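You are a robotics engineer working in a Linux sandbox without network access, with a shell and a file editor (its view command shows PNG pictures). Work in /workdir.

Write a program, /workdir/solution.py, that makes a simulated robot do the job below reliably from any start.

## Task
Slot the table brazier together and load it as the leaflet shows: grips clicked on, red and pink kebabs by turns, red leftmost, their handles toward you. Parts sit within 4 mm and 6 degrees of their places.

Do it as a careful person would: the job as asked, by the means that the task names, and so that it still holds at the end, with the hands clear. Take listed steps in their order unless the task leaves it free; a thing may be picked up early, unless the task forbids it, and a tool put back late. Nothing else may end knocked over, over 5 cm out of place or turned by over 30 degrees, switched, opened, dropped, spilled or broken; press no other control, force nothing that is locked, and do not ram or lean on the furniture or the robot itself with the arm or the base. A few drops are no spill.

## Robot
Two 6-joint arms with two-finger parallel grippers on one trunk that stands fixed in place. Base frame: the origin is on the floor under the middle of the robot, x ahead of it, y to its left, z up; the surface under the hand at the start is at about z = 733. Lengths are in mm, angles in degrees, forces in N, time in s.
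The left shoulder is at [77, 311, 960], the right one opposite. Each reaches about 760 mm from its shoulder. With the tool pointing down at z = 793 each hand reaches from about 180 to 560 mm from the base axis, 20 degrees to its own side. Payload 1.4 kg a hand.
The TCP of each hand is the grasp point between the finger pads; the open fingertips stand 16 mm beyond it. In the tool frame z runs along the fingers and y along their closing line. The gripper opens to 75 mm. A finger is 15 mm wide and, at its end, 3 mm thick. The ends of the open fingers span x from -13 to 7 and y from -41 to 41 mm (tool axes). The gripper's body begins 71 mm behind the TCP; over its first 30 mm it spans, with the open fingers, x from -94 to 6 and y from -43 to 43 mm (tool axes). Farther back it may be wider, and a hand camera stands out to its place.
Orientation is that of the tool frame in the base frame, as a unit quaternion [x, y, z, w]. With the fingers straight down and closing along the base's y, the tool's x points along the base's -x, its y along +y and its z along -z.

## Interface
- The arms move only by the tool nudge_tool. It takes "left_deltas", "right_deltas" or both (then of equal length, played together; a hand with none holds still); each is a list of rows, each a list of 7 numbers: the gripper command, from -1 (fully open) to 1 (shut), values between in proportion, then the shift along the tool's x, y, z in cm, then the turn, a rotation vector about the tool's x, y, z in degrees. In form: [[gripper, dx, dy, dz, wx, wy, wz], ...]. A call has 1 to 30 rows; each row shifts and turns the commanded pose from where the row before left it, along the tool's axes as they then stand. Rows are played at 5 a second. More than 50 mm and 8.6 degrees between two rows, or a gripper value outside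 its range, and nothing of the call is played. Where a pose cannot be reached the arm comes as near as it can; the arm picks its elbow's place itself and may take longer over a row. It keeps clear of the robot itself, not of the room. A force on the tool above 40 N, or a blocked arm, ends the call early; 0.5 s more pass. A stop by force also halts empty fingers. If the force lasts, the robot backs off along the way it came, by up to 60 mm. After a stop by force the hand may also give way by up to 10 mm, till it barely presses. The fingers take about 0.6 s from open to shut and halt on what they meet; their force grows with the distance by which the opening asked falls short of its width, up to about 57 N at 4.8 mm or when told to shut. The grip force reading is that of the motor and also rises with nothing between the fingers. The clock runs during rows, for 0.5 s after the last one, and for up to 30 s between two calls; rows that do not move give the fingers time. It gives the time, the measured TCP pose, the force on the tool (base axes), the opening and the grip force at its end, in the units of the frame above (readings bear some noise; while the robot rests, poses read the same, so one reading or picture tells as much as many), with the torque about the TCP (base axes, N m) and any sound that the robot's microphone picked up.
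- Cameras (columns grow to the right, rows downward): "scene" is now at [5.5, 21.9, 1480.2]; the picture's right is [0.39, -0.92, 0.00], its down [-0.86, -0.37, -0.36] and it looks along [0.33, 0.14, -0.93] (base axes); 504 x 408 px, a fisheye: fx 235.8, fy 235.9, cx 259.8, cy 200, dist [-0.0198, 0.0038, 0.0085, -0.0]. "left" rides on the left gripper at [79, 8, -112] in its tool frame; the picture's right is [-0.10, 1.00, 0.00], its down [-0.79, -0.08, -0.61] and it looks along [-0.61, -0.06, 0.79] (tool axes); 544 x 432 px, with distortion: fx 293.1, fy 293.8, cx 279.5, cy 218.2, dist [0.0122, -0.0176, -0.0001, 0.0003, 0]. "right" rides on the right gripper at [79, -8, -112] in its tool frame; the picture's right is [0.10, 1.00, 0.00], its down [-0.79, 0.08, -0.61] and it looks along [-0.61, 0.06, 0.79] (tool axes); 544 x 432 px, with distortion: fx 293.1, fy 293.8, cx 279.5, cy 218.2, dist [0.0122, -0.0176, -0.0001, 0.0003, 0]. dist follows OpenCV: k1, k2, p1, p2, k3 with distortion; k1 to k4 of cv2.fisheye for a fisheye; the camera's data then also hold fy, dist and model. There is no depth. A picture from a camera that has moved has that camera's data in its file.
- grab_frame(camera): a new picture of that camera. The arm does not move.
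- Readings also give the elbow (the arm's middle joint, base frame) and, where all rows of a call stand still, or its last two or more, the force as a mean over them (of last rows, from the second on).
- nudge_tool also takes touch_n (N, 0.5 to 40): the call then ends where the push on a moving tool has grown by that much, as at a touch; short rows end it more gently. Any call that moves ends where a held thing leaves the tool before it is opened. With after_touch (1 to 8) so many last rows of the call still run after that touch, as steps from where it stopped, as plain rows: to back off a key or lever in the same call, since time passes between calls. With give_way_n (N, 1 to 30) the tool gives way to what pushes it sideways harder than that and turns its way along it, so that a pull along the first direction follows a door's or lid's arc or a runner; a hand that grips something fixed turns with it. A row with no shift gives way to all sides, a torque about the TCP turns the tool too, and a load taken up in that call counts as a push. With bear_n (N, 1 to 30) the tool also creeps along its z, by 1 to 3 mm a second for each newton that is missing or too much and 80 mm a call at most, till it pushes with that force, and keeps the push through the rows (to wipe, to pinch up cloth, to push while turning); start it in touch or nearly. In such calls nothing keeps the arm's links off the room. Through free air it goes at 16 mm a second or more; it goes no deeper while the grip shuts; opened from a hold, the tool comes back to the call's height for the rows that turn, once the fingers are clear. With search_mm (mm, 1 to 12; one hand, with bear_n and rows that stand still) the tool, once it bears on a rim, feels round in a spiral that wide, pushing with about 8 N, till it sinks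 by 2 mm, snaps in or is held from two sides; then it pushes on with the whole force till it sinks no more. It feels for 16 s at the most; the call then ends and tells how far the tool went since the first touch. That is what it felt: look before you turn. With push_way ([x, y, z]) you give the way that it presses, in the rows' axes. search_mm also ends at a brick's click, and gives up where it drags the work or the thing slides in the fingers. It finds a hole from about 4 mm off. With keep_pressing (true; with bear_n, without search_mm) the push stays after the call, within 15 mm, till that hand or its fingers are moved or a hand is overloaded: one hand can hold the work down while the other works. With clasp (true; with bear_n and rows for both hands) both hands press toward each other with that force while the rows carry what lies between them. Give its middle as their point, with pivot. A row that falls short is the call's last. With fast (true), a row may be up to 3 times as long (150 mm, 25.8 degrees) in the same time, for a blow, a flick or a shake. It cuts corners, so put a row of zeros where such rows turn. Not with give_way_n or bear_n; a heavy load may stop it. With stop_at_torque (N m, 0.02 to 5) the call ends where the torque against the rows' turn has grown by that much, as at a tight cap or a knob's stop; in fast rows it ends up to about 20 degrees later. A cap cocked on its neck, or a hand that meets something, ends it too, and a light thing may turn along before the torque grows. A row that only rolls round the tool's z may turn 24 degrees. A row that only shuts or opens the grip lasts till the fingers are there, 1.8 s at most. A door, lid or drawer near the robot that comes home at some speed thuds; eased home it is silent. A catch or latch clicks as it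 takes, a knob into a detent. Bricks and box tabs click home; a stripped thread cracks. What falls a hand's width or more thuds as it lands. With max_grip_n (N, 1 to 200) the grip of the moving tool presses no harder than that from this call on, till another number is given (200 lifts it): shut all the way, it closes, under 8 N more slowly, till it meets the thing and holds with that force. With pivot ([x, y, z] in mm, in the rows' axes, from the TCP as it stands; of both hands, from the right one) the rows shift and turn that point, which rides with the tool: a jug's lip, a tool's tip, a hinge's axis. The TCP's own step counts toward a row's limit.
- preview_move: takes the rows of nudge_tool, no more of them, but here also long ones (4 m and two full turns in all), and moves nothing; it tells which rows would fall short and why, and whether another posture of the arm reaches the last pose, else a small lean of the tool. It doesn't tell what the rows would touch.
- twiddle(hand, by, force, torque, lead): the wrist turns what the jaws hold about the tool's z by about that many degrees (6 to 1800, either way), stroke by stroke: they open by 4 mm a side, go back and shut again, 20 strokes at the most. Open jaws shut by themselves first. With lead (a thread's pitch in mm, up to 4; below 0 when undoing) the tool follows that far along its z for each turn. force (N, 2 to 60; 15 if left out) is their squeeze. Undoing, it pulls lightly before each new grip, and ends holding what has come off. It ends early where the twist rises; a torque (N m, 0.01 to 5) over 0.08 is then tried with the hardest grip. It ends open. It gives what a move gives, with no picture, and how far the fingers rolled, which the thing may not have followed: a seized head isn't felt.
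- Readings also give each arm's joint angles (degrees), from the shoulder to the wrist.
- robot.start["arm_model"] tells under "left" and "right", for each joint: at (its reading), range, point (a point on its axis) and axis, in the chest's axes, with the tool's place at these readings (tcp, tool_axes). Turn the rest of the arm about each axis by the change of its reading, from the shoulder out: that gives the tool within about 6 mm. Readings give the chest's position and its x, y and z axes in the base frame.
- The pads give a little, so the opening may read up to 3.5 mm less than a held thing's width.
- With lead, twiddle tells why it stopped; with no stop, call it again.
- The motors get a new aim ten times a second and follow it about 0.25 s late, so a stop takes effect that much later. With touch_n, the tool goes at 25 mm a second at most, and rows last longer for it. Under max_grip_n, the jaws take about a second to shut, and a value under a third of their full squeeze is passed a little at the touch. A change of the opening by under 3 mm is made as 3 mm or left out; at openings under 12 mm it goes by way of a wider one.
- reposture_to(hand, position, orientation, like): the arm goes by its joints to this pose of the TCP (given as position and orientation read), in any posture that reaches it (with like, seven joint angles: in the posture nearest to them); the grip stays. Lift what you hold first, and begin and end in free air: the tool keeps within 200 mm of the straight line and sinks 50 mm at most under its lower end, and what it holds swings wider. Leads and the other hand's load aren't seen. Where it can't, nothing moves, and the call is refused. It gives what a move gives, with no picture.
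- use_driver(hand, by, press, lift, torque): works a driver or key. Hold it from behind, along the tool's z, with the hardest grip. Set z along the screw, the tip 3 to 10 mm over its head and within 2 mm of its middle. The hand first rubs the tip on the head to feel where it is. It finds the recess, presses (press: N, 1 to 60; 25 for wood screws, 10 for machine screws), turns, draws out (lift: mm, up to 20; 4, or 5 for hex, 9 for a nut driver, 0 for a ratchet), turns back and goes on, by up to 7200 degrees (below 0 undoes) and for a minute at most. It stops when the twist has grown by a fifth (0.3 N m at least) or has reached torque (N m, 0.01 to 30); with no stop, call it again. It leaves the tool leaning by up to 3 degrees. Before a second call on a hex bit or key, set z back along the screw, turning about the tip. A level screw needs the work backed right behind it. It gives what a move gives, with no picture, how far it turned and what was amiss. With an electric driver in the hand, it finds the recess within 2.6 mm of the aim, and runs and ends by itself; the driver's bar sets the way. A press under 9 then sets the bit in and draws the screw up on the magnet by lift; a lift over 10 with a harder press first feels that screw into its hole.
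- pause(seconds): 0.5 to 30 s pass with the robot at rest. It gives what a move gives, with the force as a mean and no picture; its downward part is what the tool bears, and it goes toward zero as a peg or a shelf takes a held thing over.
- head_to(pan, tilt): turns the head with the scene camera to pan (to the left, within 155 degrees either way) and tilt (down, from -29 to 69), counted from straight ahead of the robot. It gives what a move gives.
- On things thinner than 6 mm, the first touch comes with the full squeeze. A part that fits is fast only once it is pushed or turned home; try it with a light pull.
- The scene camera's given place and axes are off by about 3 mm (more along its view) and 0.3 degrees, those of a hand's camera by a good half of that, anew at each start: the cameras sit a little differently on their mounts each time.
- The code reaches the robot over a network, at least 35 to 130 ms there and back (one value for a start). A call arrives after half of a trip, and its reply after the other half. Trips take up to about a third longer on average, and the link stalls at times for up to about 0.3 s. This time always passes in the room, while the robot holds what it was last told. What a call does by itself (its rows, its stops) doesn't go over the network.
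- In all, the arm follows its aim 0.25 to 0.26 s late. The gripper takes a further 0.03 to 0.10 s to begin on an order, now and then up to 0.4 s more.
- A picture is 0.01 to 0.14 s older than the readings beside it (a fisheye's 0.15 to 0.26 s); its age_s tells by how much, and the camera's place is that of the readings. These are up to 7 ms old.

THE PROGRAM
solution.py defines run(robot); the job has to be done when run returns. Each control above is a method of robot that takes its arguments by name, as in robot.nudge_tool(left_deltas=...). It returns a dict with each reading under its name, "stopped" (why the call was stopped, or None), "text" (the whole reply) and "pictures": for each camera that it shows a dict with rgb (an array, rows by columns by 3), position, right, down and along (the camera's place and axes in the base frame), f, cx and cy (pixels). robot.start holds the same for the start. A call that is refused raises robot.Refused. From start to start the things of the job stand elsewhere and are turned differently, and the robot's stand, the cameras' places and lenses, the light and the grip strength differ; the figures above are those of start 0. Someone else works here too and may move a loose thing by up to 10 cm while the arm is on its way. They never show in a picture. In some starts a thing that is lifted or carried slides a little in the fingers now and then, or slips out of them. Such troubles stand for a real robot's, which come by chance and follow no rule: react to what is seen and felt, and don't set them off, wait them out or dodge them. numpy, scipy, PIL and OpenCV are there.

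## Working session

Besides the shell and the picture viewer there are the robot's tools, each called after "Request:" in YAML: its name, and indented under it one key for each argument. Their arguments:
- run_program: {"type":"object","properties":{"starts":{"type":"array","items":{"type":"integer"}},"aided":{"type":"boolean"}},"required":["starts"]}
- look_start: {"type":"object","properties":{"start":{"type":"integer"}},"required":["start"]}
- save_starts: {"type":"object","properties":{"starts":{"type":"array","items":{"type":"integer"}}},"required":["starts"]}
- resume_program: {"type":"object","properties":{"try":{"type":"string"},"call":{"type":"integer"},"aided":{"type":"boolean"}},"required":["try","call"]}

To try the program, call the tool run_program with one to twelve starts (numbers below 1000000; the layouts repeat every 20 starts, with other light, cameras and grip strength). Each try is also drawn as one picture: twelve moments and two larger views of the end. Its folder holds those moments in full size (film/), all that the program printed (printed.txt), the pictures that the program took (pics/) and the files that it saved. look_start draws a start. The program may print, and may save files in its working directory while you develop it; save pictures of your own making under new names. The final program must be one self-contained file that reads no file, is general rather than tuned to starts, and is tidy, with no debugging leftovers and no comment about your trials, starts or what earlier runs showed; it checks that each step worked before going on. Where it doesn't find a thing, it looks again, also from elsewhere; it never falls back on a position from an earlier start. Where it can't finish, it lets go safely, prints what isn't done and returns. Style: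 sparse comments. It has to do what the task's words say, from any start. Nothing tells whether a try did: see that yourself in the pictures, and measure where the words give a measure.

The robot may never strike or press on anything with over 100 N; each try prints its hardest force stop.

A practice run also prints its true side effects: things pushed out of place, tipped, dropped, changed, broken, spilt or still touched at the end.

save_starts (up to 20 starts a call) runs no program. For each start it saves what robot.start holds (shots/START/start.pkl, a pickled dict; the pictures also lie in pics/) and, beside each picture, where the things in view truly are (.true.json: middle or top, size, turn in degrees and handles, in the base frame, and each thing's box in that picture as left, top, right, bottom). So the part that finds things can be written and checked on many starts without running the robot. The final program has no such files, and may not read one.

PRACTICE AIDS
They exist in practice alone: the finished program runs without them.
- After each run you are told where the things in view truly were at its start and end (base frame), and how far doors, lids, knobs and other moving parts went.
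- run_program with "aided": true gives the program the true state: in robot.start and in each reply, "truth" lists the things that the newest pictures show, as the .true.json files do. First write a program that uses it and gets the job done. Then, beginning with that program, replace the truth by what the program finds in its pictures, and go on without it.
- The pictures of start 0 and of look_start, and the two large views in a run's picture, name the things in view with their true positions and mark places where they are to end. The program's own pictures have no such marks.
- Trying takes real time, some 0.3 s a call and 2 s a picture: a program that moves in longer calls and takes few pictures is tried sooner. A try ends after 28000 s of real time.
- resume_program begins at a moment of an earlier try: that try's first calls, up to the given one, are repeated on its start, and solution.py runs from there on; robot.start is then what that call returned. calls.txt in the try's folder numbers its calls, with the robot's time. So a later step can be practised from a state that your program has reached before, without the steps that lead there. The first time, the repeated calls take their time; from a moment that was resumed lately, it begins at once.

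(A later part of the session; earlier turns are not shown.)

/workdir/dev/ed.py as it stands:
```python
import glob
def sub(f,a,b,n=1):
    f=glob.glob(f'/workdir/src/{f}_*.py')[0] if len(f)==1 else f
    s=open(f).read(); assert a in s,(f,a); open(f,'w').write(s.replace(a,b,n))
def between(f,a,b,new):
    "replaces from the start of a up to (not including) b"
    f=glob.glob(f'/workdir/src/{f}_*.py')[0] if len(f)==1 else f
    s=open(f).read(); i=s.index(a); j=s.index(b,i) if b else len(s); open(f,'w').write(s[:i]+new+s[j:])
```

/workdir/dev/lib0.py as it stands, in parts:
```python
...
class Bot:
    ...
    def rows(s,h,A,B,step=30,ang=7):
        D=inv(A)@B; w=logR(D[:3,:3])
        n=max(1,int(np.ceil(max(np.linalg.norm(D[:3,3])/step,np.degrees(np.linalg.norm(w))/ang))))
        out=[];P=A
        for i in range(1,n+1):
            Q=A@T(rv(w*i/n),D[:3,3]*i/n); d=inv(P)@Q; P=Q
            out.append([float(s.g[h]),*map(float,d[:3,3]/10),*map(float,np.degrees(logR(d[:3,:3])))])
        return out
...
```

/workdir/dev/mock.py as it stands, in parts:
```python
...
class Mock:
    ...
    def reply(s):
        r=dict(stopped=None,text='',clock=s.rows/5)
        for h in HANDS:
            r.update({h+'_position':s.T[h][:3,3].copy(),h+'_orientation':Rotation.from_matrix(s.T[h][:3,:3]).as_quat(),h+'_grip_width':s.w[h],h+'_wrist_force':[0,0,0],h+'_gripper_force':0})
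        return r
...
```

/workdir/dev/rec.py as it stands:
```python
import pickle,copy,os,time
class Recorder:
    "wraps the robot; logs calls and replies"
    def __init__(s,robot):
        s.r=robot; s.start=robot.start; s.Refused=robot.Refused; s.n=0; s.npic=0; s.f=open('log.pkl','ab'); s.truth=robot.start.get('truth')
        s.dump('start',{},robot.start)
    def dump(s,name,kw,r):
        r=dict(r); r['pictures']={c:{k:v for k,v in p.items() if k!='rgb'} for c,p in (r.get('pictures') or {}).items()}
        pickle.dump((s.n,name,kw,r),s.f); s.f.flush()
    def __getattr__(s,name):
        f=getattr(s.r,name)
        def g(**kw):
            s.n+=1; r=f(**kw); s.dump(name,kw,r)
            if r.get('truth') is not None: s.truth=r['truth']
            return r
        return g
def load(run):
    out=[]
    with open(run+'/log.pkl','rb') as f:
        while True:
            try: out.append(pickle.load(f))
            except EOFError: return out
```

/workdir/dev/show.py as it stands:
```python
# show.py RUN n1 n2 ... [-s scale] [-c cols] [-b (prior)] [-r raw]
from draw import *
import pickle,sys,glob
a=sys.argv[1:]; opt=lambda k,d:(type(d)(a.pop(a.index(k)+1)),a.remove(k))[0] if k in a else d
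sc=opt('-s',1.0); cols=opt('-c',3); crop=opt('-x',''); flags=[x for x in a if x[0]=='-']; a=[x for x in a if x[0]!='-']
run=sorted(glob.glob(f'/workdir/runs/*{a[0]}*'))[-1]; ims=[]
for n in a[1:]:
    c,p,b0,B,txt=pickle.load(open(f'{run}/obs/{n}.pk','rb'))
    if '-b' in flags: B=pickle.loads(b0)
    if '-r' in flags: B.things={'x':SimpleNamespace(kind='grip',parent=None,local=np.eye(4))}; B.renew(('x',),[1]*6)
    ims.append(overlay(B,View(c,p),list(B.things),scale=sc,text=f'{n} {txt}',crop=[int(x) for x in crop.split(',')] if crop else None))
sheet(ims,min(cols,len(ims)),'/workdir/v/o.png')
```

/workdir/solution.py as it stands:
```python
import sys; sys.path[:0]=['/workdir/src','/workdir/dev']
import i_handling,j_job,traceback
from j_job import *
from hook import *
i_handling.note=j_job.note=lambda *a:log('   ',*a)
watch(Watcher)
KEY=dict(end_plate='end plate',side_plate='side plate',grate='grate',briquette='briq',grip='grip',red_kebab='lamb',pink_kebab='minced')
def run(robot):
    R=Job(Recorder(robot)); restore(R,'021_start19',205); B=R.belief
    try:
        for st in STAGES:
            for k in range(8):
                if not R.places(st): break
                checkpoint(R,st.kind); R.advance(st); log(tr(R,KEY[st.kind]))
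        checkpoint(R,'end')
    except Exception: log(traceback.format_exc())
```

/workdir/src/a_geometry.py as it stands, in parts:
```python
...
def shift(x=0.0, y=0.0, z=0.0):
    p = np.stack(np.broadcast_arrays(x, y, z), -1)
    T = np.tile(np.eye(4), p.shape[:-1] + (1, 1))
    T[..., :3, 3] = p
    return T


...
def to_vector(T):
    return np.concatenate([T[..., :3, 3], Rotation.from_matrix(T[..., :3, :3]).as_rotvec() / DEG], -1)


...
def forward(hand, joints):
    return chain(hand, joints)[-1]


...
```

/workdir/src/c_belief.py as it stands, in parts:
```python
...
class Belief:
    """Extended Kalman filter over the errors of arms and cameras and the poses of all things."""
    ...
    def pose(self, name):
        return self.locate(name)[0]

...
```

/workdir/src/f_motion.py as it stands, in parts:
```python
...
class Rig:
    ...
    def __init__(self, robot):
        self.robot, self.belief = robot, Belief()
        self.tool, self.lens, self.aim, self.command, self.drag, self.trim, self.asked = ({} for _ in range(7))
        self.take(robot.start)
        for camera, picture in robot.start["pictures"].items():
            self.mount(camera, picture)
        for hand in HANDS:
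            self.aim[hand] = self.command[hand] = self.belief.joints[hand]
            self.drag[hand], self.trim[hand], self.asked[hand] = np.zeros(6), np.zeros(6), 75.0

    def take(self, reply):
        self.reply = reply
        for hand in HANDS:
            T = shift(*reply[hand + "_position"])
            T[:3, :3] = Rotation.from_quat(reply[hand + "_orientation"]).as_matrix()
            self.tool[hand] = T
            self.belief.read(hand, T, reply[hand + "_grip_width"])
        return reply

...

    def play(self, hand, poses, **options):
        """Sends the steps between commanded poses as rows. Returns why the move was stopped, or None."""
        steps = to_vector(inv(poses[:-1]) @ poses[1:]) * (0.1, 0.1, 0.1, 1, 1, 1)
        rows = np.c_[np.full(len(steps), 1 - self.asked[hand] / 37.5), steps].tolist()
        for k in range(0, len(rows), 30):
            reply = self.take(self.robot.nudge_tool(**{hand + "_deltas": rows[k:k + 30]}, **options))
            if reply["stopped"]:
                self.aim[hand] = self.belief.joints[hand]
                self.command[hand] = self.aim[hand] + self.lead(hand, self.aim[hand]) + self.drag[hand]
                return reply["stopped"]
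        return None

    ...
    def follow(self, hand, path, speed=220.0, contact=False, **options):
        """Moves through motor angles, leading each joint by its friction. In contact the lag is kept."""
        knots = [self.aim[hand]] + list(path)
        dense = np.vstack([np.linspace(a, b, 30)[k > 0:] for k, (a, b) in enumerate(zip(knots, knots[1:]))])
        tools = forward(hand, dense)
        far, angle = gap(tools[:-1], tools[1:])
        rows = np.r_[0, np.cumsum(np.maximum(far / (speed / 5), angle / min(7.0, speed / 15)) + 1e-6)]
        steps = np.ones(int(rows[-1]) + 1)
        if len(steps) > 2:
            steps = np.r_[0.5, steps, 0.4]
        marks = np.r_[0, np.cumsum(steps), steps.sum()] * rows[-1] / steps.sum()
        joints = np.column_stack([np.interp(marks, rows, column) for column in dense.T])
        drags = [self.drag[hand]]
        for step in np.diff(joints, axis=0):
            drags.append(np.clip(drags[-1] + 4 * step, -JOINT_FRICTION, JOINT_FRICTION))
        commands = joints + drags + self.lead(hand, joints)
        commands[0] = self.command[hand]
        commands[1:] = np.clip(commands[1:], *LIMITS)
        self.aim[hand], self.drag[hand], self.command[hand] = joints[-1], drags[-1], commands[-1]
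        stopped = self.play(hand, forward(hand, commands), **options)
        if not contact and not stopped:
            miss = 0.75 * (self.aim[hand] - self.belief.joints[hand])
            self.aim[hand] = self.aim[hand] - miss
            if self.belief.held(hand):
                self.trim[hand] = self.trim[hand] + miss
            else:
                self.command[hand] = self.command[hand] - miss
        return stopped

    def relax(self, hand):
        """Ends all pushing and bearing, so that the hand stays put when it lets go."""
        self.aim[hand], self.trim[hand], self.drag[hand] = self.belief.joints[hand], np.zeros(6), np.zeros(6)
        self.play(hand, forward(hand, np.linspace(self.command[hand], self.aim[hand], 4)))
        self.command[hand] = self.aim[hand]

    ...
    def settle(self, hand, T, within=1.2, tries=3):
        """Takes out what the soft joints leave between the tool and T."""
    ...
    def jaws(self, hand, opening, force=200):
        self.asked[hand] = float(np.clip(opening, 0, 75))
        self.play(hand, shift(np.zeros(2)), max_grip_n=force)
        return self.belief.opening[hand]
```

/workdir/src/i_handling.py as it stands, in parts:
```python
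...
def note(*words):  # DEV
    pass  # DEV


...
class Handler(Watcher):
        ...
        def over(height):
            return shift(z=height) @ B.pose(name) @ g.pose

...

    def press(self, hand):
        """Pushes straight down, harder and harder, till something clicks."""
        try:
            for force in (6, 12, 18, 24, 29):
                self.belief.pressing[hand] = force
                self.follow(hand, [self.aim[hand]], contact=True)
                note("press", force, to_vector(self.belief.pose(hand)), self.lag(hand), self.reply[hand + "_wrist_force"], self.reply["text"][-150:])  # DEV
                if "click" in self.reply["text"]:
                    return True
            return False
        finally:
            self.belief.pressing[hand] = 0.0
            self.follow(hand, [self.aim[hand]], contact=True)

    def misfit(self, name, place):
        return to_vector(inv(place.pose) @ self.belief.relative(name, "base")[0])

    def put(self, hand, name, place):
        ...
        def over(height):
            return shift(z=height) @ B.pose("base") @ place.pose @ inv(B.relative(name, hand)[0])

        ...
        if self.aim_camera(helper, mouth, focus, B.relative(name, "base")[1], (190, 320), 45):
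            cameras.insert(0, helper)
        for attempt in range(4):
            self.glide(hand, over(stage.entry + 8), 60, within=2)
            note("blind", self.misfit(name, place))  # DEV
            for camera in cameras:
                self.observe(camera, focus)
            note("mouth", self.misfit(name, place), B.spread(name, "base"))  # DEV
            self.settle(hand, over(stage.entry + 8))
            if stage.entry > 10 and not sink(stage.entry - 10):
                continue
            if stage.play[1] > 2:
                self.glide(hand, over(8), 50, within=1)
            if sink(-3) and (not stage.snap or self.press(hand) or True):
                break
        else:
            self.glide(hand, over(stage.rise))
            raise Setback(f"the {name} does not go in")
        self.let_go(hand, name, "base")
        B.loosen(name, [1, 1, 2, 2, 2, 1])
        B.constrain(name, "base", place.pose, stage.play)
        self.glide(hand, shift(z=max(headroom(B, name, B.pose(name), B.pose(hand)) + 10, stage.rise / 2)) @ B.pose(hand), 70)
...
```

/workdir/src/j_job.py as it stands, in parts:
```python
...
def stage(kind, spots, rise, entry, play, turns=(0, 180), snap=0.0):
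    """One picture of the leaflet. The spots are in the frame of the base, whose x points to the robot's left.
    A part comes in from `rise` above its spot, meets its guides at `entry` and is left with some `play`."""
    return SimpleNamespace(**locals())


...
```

```bash
cd /workdir/dev; python3 - <<'E'
from rec import load
import glob
L=load('/workdir/runs/022_start19')
for n,name,kw,r in L[-10:]:
    print(n,name,{k:v for k,v in r.items() if k not in('text','truth','pictures') and not k.startswith(('left','chest')) and 'joint' not in k and 'elbow' not in k and 'orien' not in k})
    print('   ',[l for l in r['text'].split('\n') if not l.startswith(('left_','right_','chest','head','clock'))])
for run in ('019_start19','020_start19','021_start19','022_start19'):
  for n,name,kw,r in load('/workdir/runs/'+run):
    x=[l for l in r.get('text','').split('\n') if 'sound' in l.lower() or 'heard' in l or 'click' in l or 'thud' in l]
    if x: print(run,n,x,[k for k in r if 'sound' in k])
E
```

```text
244 grab_frame {'stopped': None, 'taken': ''}
    ['taken']
245 grab_frame {'stopped': None, 'taken': ''}
    ['taken']
246 nudge_tool {'stopped': None, 'clock': 459.6, 'right_position': [521.6, -56.6, 902.2], 'right_wrist_force': [-6.9, -4.8, -0.5], 'right_torque': [-0.06, -0.06, -0.01], 'right_grip_width': 12.5, 'right_gripper_force': 53.1, 'head pan, tilt': [0.1, 58.0]}
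    ["right joints allow a turn about the tool's z of: [100.0, -140.0]"]
247 nudge_tool {'stopped': None, 'clock': 461.4, 'right_position': [521.3, -55.1, 886.6], 'right_wrist_force': [-3.6, -3.1, -1.4], 'right_torque': [0.04, -0.04, 0.01], 'right_grip_width': 12.5, 'right_gripper_force': 53.4, 'head pan, tilt': [0.1, 58.0]}
    ["right joints allow a turn about the tool's z of: [100.0, -140.0]"]
248 nudge_tool {'stopped': None, 'clock': 462.7, 'right_position': [521.1, -55.9, 877.8], 'right_wrist_force': [-4.4, -1.7, 3.4], 'right_torque': [-0.11, 0.16, -0.03], 'right_grip_width': 12.5, 'right_gripper_force': 53.1, 'head pan, tilt': [0.1, 58.0], 'heard': 'snap'}
    ["right joints allow a turn about the tool's z of: [100.0, -140.0]", 'heard: snap']
249 nudge_tool {'stopped': None, 'clock': 463.7, 'right_position': [520.6, -55.5, 876.5], 'right_wrist_force': [-3.9, -2.5, 8.3], 'right_torque': [-0.1, 0.17, 0.03], 'right_grip_width': 12.5, 'right_gripper_force': 52.9, 'head pan, tilt': [0.1, 58.0]}
    ["right joints allow a turn about the tool's z of: [100.0, -140.0]"]
250 nudge_tool {'stopped': None, 'clock': 464.7, 'right_position': [519.8, -55.4, 875.3], 'right_wrist_force': [-0.3, -0.3, 15.1], 'right_torque': [-0.13, 0.26, 0.07], 'right_grip_width': 12.5, 'right_gripper_force': 53.0, 'head pan, tilt': [0.1, 58.0]}
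    ["right joints allow a turn about the tool's z of: [100.0, -140.0]"]
251 nudge_tool {'stopped': None, 'clock': 465.8, 'right_position': [518.5, -56.0, 873.7], 'right_wrist_force': [-1.5, -1.7, 19.8], 'right_torque': [-0.14, 0.2, 0.02], 'right_grip_width': 12.5, 'right_gripper_force': 53.0, 'head pan, tilt': [0.1, 58.0]}
    ["right joints allow a turn about the tool's z of: [100.0, -140.0]"]
252 nudge_tool {'stopped': None, 'clock': 466.8, 'right_position': [516.5, -57.3, 870.7], 'right_wrist_force': [1.6, -0.3, 24.9], 'right_torque': [-0.08, 0.05, 0.05], 'right_grip_width': 12.5, 'right_gripper_force': 53.1, 'head pan, tilt': [0.1, 58.0]}
    ["right joints allow a turn about the tool's z of: [100.0, -140.0]"]
253 nudge_tool {'stopped': None, 'clock': 467.8, 'right_position': [515.7, -57.1, 867.6], 'right_wrist_force': [2.0, 0.9, 26.7], 'right_torque': [-0.06, 0.01, 0.03], 'right_grip_width': 12.5, 'right_gripper_force': 53.0, 'head pan, tilt': [0.1, 58.0]}
    ["right joints allow a turn about the tool's z of: [100.0, -140.0]"]
022_start19 248 ['heard: snap'] []
```

```bash
cd /workdir/dev; python3 - <<'E'
from ed import *
between('f','    def play(self','        rows = np.c_','''    def play(self, hand, commands, **options):
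        """Sends the steps between commanded motor angles as rows. Returns why the move was stopped, or None."""
        far, angle = gap(forward(hand, commands[:-1]), forward(hand, commands[1:]))
        counts = np.maximum(far / 47, angle / 8).astype(int) + 1
        pieces = [np.linspace(a, b, n, False) for a, b, n in zip(commands, commands[1:], counts)]
        poses = forward(hand, np.vstack(pieces + [commands[-1]]))
        steps = to_vector(inv(poses[:-1]) @ poses[1:]) * (0.1, 0.1, 0.1, 1, 1, 1)
''')
sub('f','self.play(hand, forward(hand, commands), **options)','self.play(hand, commands, **options)')
sub('f','self.play(hand, forward(hand, np.linspace(self.command[hand], self.aim[hand], 4)))','self.play(hand, np.linspace(self.command[hand], self.aim[hand], 4))')
sub('f','self.play(hand, shift(np.zeros(2)), max_grip_n=force)','self.play(hand, np.zeros((2, 6)), max_grip_n=force)')
sub('f','''        self.reply = reply
''','''        self.reply = reply
        self.heard += str(reply.get("heard") or "")
''')
sub('f','self.robot, self.belief = robot, Belief()','self.robot, self.belief, self.heard = robot, Belief(), ""')
between('i','    def press(self','    def misfit','''    def press(self, hand):
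        """Pushes straight down, harder and harder, till a snap has been heard."""
        for force in (6, 12, 18, 24, 29, 33):
            if "snap" in self.heard or self.bear(hand, force):
                break
        if self.belief.pressing[hand]:
            self.bear(hand, 0.0)
        return "snap" in self.heard

    def bear(self, hand, force):
        self.belief.pressing[hand] = force
        note("press", force, to_vector(self.belief.pose(hand)), self.lag(hand), self.reply[hand + "_wrist_force"])  # DEV
        return self.follow(hand, [self.aim[hand]], contact=True)

''')
sub('i',' or self.press(hand) or True)',' or self.press(hand))')
sub('i','''            self.settle(hand, over(stage.entry + 8))
''','''            self.settle(hand, over(stage.entry + 8))
            self.heard = ""
''')
E
cd ..; sed -i "s/restore(R,'021_start19',205)/restore(R,'022_start19',239)/" solution.py
```

```text
(no output)
```

Request:
resume_program:
  try: "022_start19"
  call: 239
  aided: true

```text
start 19: the program ran to its end; ended at 577 s after 84 calls; force stops 0; side effects: mangal cubed broken; mangal cubed broken; mangal cubed is still touched; picture: runs/023_start19/film.png
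truly, at the start (base frame, mm): brazier base middle [527.0, 58.0, 747.0], turned -93.0 degrees; brazier end plate middle [550.0, 380.0, 801.0], turned -90.0 degrees; notched side plate middle [440.0, 380.0, 776.0], turned -90.0 degrees; brazier end plate middle [688.0, 409.0, 744.0], turned -76.0 degrees; notched side plate middle [495.0, 380.0, 776.0], turned -90.0 degrees; coal grate middle [319.0, 430.0, 749.0], turned -88.0 degrees; charcoal briquette middle [360.0, -56.0, 749.0], turned 69.0 degrees; charcoal briquette middle [299.0, 97.0, 749.0], turned 174.0 degrees; lamb cube kebab middle [504.0, -218.0, 751.0], turned -84.0 degrees; minced kebab middle [514.0, -312.0, 751.0], turned -84.0 degrees; lamb cube kebab middle [509.0, -265.0, 751.0], turned -84.0 degrees; minced kebab middle [528.0, -452.0, 751.0], turned -84.0 degrees; lamb cube kebab middle [523.0, -405.0, 751.0], turned -84.0 degrees; minced kebab middle [519.0, -358.0, 751.0], turned -84.0 degrees; wooden carrying grip middle [308.0, -206.0, 739.0], turned 64.0 degrees; wooden carrying grip middle [273.0, -313.0, 746.0], turned -94.0 degrees
truly, at the end (base frame, mm): brazier base middle [511.0, 59.0, 747.0], turned -84.0 degrees; brazier end plate middle [499.0, 180.0, 803.0], turned -174.0 degrees; notched side plate middle [447.0, 52.0, 808.0], turned 96.0 degrees; brazier end plate middle [524.0, -63.0, 803.0], turned 6.0 degrees; notched side plate middle [576.0, 65.0, 808.0], turned 96.0 degrees; coal grate middle [511.0, 60.0, 791.0], turned -84.0 degrees; charcoal briquette middle [518.0, -10.0, 795.0], turned 96.0 degrees; charcoal briquette middle [505.0, 126.0, 795.0], turned 96.0 degrees; lamb cube kebab middle [504.0, -218.0, 751.0], turned -84.0 degrees; minced kebab middle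 [514.0, -312.0, 751.0], turned -84.0 degrees; lamb cube kebab middle [509.0, -263.0, 790.0], turned -84.0 degrees; minced kebab middle [528.0, -452.0, 751.0], turned -84.0 degrees; lamb cube kebab middle [481.0, -2.0, 839.0], turned -85.0 degrees; minced kebab middle [519.0, -358.0, 751.0], turned -84.0 degrees; wooden carrying grip middle [499.0, 180.0, 863.0], turned -174.0 degrees; wooden carrying grip middle [524.0, -63.0, 863.0], turned 6.0 degrees
```

```bash
cd /workdir; cat runs/023_start19/dev.log | cut -c1-220; tail -5 runs/023_start19/printed.txt
```

```text
CHECKPOINT 239 grip t=44
    put grip2 right ('grip', 1) [inf inf inf  1.]
  [241] R G:82/78/2.9 S2:50/75/1.7 T:9/81/0.6 g2*:11/93/0.5 B*:5/96/0.5
    blind [-0.1 -1.1 25.3  0.1 -0.2  0.1]
  [244] L E2:24/92/1.1 S1:40/86/0.2 r2:14/80/0.2 g2*:10/95/1.4 B*:7/100/0.6
  [245] R G:85/78/1.8 S2:45/80/2.1 T:9/80/0.7 g2*:13/94/0.3 B*:5/100/0.5
    mouth [-0.1 -0.5 23.9  0.1 -0.5  0.2] [0.4 0.3 0.3 0.4 0.5 0.4]
    down 6 [-0.3  0.6  4.7 -0.1  0.  -0.1] [-0.4  0.6 -1.3]
    down -3 [ 0.   0.4 -1.8 -0.1 -0.1 -0.1] [-0.   0.4  1.2]
  [251] L E2:20/87/0.7 S1:40/87/1.4 r1:16/85/0.5 g2*:12/69/0.9
    placed [ 0.5  0.4 -0.6 -0.2 -0.1 -0. ]
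[([308.0, -206.0, 739.0], 64.0, 90), ([524.0, -62.0, 863.0], 5.0, 0)]
CHECKPOINT 251 grip t=68
    choose ('right', 'grip1') flat [  0.   12.4  16.1  85.5  85.5 -57.1] 8.8
  [255] R T:8/96/0.5 g1*:11/93/0.4
    at grasp [ 0.1 -0.2 -0. ]
    closed 59.3 [ 0.7 -0.  -0.1  0.  -0.4 -0.1]
  [260] R T:7/96/0.5 r3:10/82/1.1 g1*:9/93/0.5
    in hand 59.3 [ 1.  -0.   0.  -0.  -0.2  0. ]
[([309.0, -206.0, 779.0], 64.0, 90), ([524.0, -62.0, 863.0], 5.0, 0)]
CHECKPOINT 260 grip t=80
    put grip1 right ('grip', 0) [4.9 inf]
  [262] R E1:21/92/1.3 g1*:10/86/0.3 B*:0/0/0.0
    blind [ 0.3  0.6 22.  -0.1 -0.4  0. ]
  [266] L E1:38/90/1.6 S2:21/79/0.4 g1*:16/85/0.8 B*:16/98/0.7
  [267] R E1:25/99/0.8 S2:20/84/1.5 g1*:10/63/0.4 B*:0/0/0.0
    mouth [ 0.3 -0.2 22.7 -0.4 -0.4  0. ] [0.3 0.4 0.3 0.8 0.3 0.4]
    down 6 [-0.5 -3.3 14.1 -1.3  0.8  1. ] [-0.1  2.7  8. ]
    blind [-0.7 -0.1 24.5  0.  -0.1  0.3]
  [270] L E1:38/90/1.0 S2:21/72/0.3 g1*:16/87/1.6 B*:16/99/0.6
  [271] R E1:25/97/2.0 g1*:10/63/0.2 B*:0/0/0.0
    mouth [-0.8  0.  23.3 -0.  -0.1  0.3] [0.3 0.3 0.2 0.7 0.3 0.3]
    down 6 [-0.5 -2.7 12.8 -0.9  0.6  0.3] [-0.1  2.3  6.7]
    blind [-0.2  0.2 23.7  0.1 -0.1 -0.3]
  [274] L E1:37/92/0.7 S2:21/72/0.5 g1*:15/95/0.4 B*:16/97/0.4
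  [275] R E1:25/94/0.2 g1*:10/73/0.3 B*:0/0/0.0
    mouth [-0.2 -0.  23.8  0.  -0.1 -0.3] [0.3 0.3 0.2 0.6 0.2 0.3]
    down 6 [ 0.3 -2.6 13.1 -0.9  0.8  0.5] [-0.8  2.1  7. ]
    blind [-1.2  0.9 24.2  0.3  0.1 -0.4]
  [279] L E1:37/91/0.4 S2:21/78/0.3 g1*:15/93/1.1 B*:16/98/0.3
  [280] R E1:25/91/0.7 g1*:10/68/0.1 B*:0/0/0.0
    mouth [-1.3  0.7 24.8  0.3  0.2 -0.4] [0.3 0.3 0.2 0.5 0.2 0.3]
    down 6 [ 0.7 -0.9  7.3 -0.1 -0.1  0. ] [-0.8  0.7  1.2]
    down -3 [ 0.3 -1.2 -0.4 -0.3  0.1  0.2] [-0.4  1.   2.6]
    press 6 [499.6 170.  871.2 -91.1  80.8  59.8] [-0.4  1.   2.6] [1.0, -0.1, 2.2]
    press 12 [499.5 171.  872.5 -91.   80.   60.2] [-1.1  1.1  0.5] [4.9, 2.2, 6.5]
    press 0.0 [497.1 167.6 861.8 -90.9  82.3  60.5] [-2.4 -0.4 -3.5] [-1.1, -1.9, 10.8]
  [292] L B:16/97/0.5 E1:30/89/0.4 S2:27/80/0.2 g1*:18/93/0.9
    placed [-0.1 -1.1 -0.1  0.1 -0.4  0.4]
[([499.0, 180.0, 863.0], -174.0, 0)]
CHECKPOINT 292 red_kebab t=135
    choose ('right', 'red_kebab3') flat [-113.5    0.    10.9    0.   172.     0. ] 1.4
  [296] R p1:27/85/2.9 r2:22/89/0.7 p2:23/63/1.0 r3*:24/94/0.6
    at grasp [0.  0.4 0.2]
    closed 12.1 [-0.7  0.2 -0.5 -0.2 -0.1 -0.1]
  [302] R p1:29/79/2.3 p2:25/73/1.0 r2:24/85/1.1 r3*:15/72/1.4
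    in hand 12.1 [-2.8 -0.3  3.   1.1 -4.   0.2]
[([504.0, -218.0, 751.0], -84.0, 0), ([509.0, -265.0, 751.0], -84.0, 0), ([522.0, -406.0, 790.0], -85.0, 1)]
CHECKPOINT 302 red_kebab t=148
    put red_kebab3 right ('red_kebab', 0) [0.4 inf inf]
  [304] R S1:54/89/1.7 r1:20/58/0.5 E1:16/98/1.2 r3*:15/68/1.2 B*:18/90/1.3
    blind [-0.2 -0.4 16.1 -0.   0.2 -0.2]
  [307] L S1:35/87/1.5 E2:11/90/1.1 p2:10/80/0.1 r3*:23/80/2.9 B*:4/77/0.2
  [308] R S1:52/83/1.4 g1:16/94/0.8 r1:16/66/0.5 r3*:15/69/0.8 B*:18/90/1.3
    mouth [-3.3  0.5  9.4 -0.2  4.9  0.4] [0.3 0.5 0.5 0.7 0.3 0.2]
    down -3 [-0.  -1.3 -1.7 -0.1  0.1 -0.2] [ 0.2 -1.   1.5]
  [314] L S1:35/91/0.4 E2:10/89/0.4 r1:11/78/0.2 r3*:24/86/1.1
    placed [-0.3 -0.3 -0.7 -0.5  0.2 -0.1]
[([504.0, -218.0, 751.0], -84.0, 0), ([509.0, -265.0, 751.0], -84.0, 0), ([481.0, -2.0, 839.0], -85.0, 0)]
CHECKPOINT 314 red_kebab t=173
    choose ('right', 'red_kebab2') flat [-115.     0.    10.6    0.   164.     0. ] 2.2
  [318] R p3:29/82/0.5 p1:24/61/0.6 T:16/78/0.5 r2*:24/92/0.9
    at grasp [ 0.4  0.7 -0.7]
    closed 12.5 [ 0.2 -0.4 -1.  -0.  -0.1  0.3]
  [323] R p3:31/85/1.3 p1:28/72/0.4 T:18/71/0.3 r2*:15/78/2.4
    in hand 12.5 [-2.7  0.1  7.4  0.1 -9.   1.3]
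[([504.0, -218.0, 751.0], -84.0, 0), ([509.0, -263.0, 790.0], -84.0, 1), ([481.0, -2.0, 839.0], -85.0, 0)]
CHECKPOINT 323 red_kebab t=185
Traceback (most recent call last):
  File "solution.py", line 14, in run
    checkpoint(R,st.kind); R.advance(st); log(tr(R,KEY[st.kind]))
                           ~~~~~~~~~^^^^
  File "/workdir/src/j_job.py", line 176, in advance
    return self.hand_over(hand, name, grasps(stage.kind), self.onward_costs(name, places)[1][OTHER[hand]])
           ~~~~~~~~~~~~~~^^^^^^^^^^^^^^^^^^^^^^^^^^^^^^^^^^^^^^^^^^^^^^^^^^^^^^^^^^^^^^^^^^^^^^^^^^^^^^^^^
  File "/workdir/src/i_handling.py", line 119, in hand_over
    T, g = self.meeting(giver, name, choices, costs)
           ~~~~~~~~~~~~^^^^^^^^^^^^^^^^^^^^^^^^^^^^^
  File "/workdir/src/i_handling.py", line 115, in meeting
    raise Setback(f"no way to pass the {name} over")
f_motion.Setback: no way to pass the red_kebab2 over
```

```bash
cd /workdir/dev; python3 show.py 023 266 267 296 302 307 323 -s 1.15 -c 3; python3 - <<'E'
from rec import load
L=load('/workdir/runs/023_start19')
for n,name,kw,r in L:
    if r.get('heard'): print(n,r['heard'])
print([t for t in L[-1][3]['truth'] if 'lamb' in t['name']])
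E
```

```text
247 snap
287 snap
[{'name': 'lamb cube kebab', 'centre': [504.0, -218.0, 751.0], 'size': [28.0, 250.0, 28.0], 'yaw': -84.0, 'tilt': 0, 'foot_top_z': [737.0, 765.0]}, {'name': 'lamb cube kebab', 'centre': [509.0, -263.0, 790.0], 'size': [28.0, 250.0, 28.0], 'yaw': -84.0, 'tilt': 1, 'foot_top_z': [775.0, 804.0]}, {'name': 'lamb cube kebab', 'centre': [481.0, -2.0, 839.0], 'size': [28.0, 250.0, 28.0], 'yaw': -85.0, 'tilt': 0, 'foot_top_z': [825.0, 853.0]}]
```

View /workdir/v/o.png

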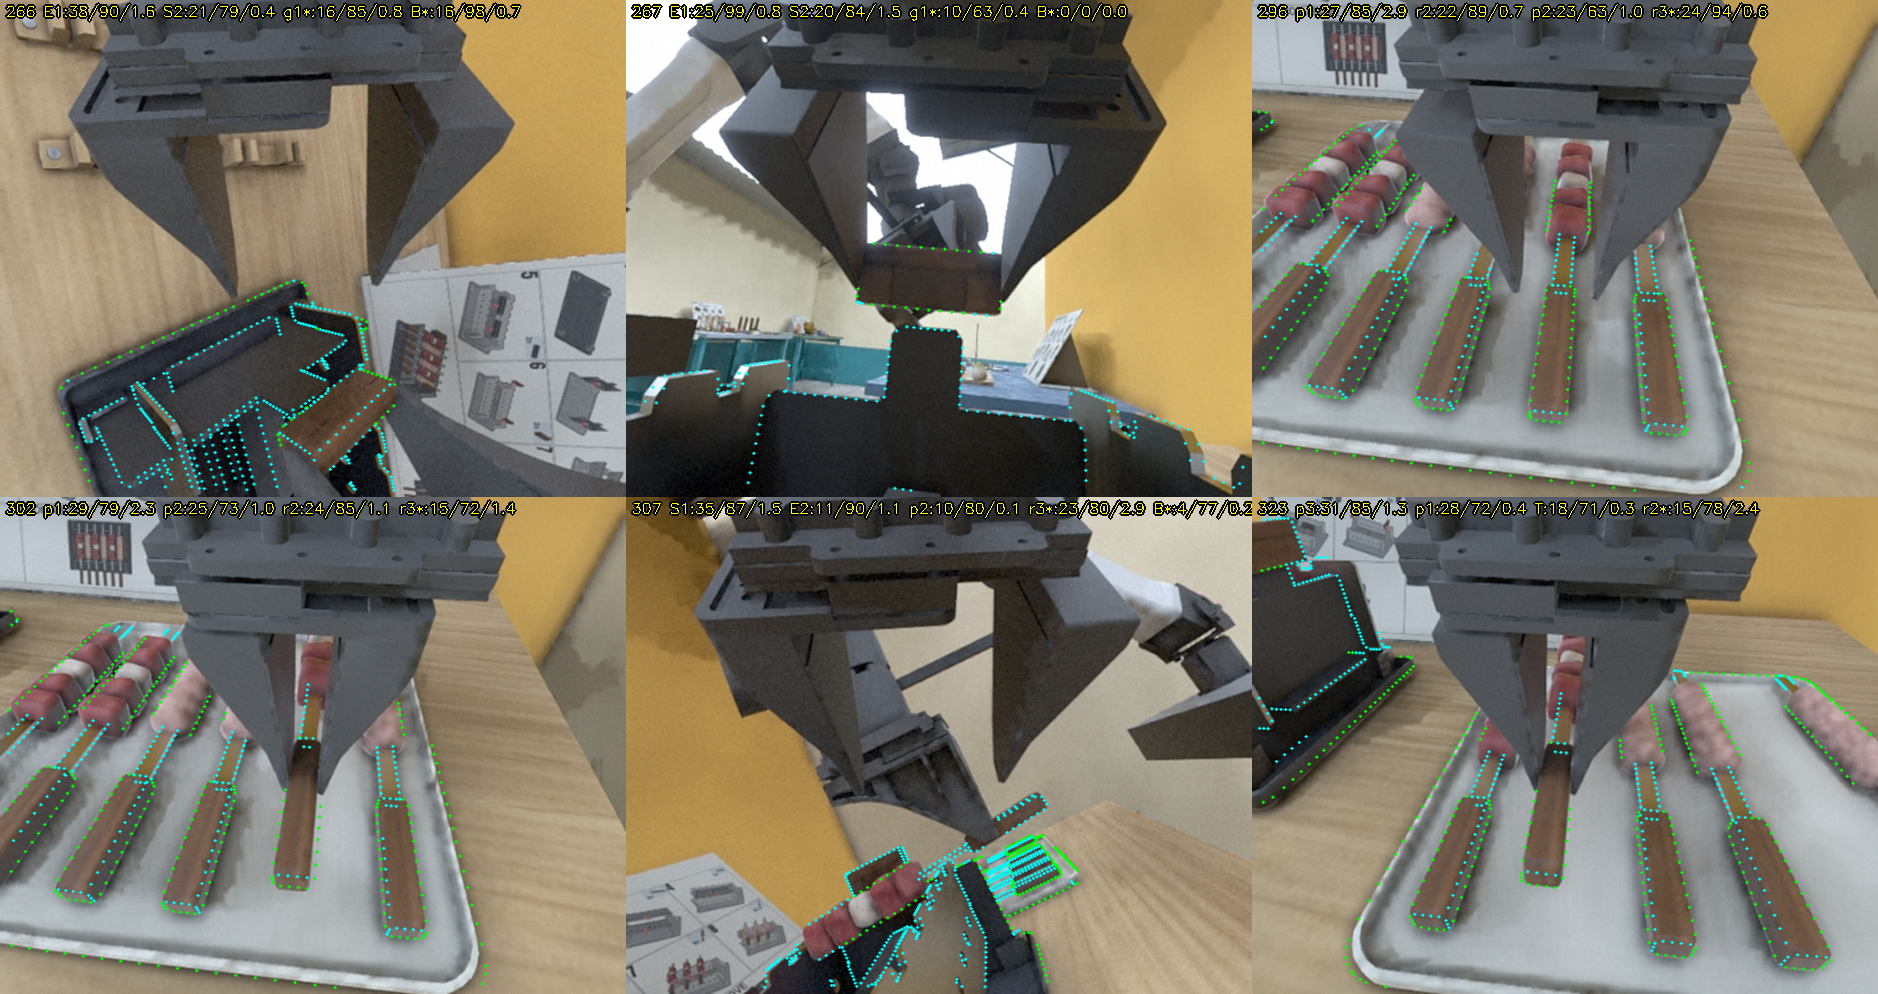

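```bash
cd /workdir/dev; python3 show.py 023 296 318 -s 3 -c 2 -x 130,120,440,420 -r; cp ../v/o.png ../v/o1.png;  python3 show.py 023 307 314 -s 4 -c 2 -x 130,230,370,410 -r
```

```text
(no output)
```

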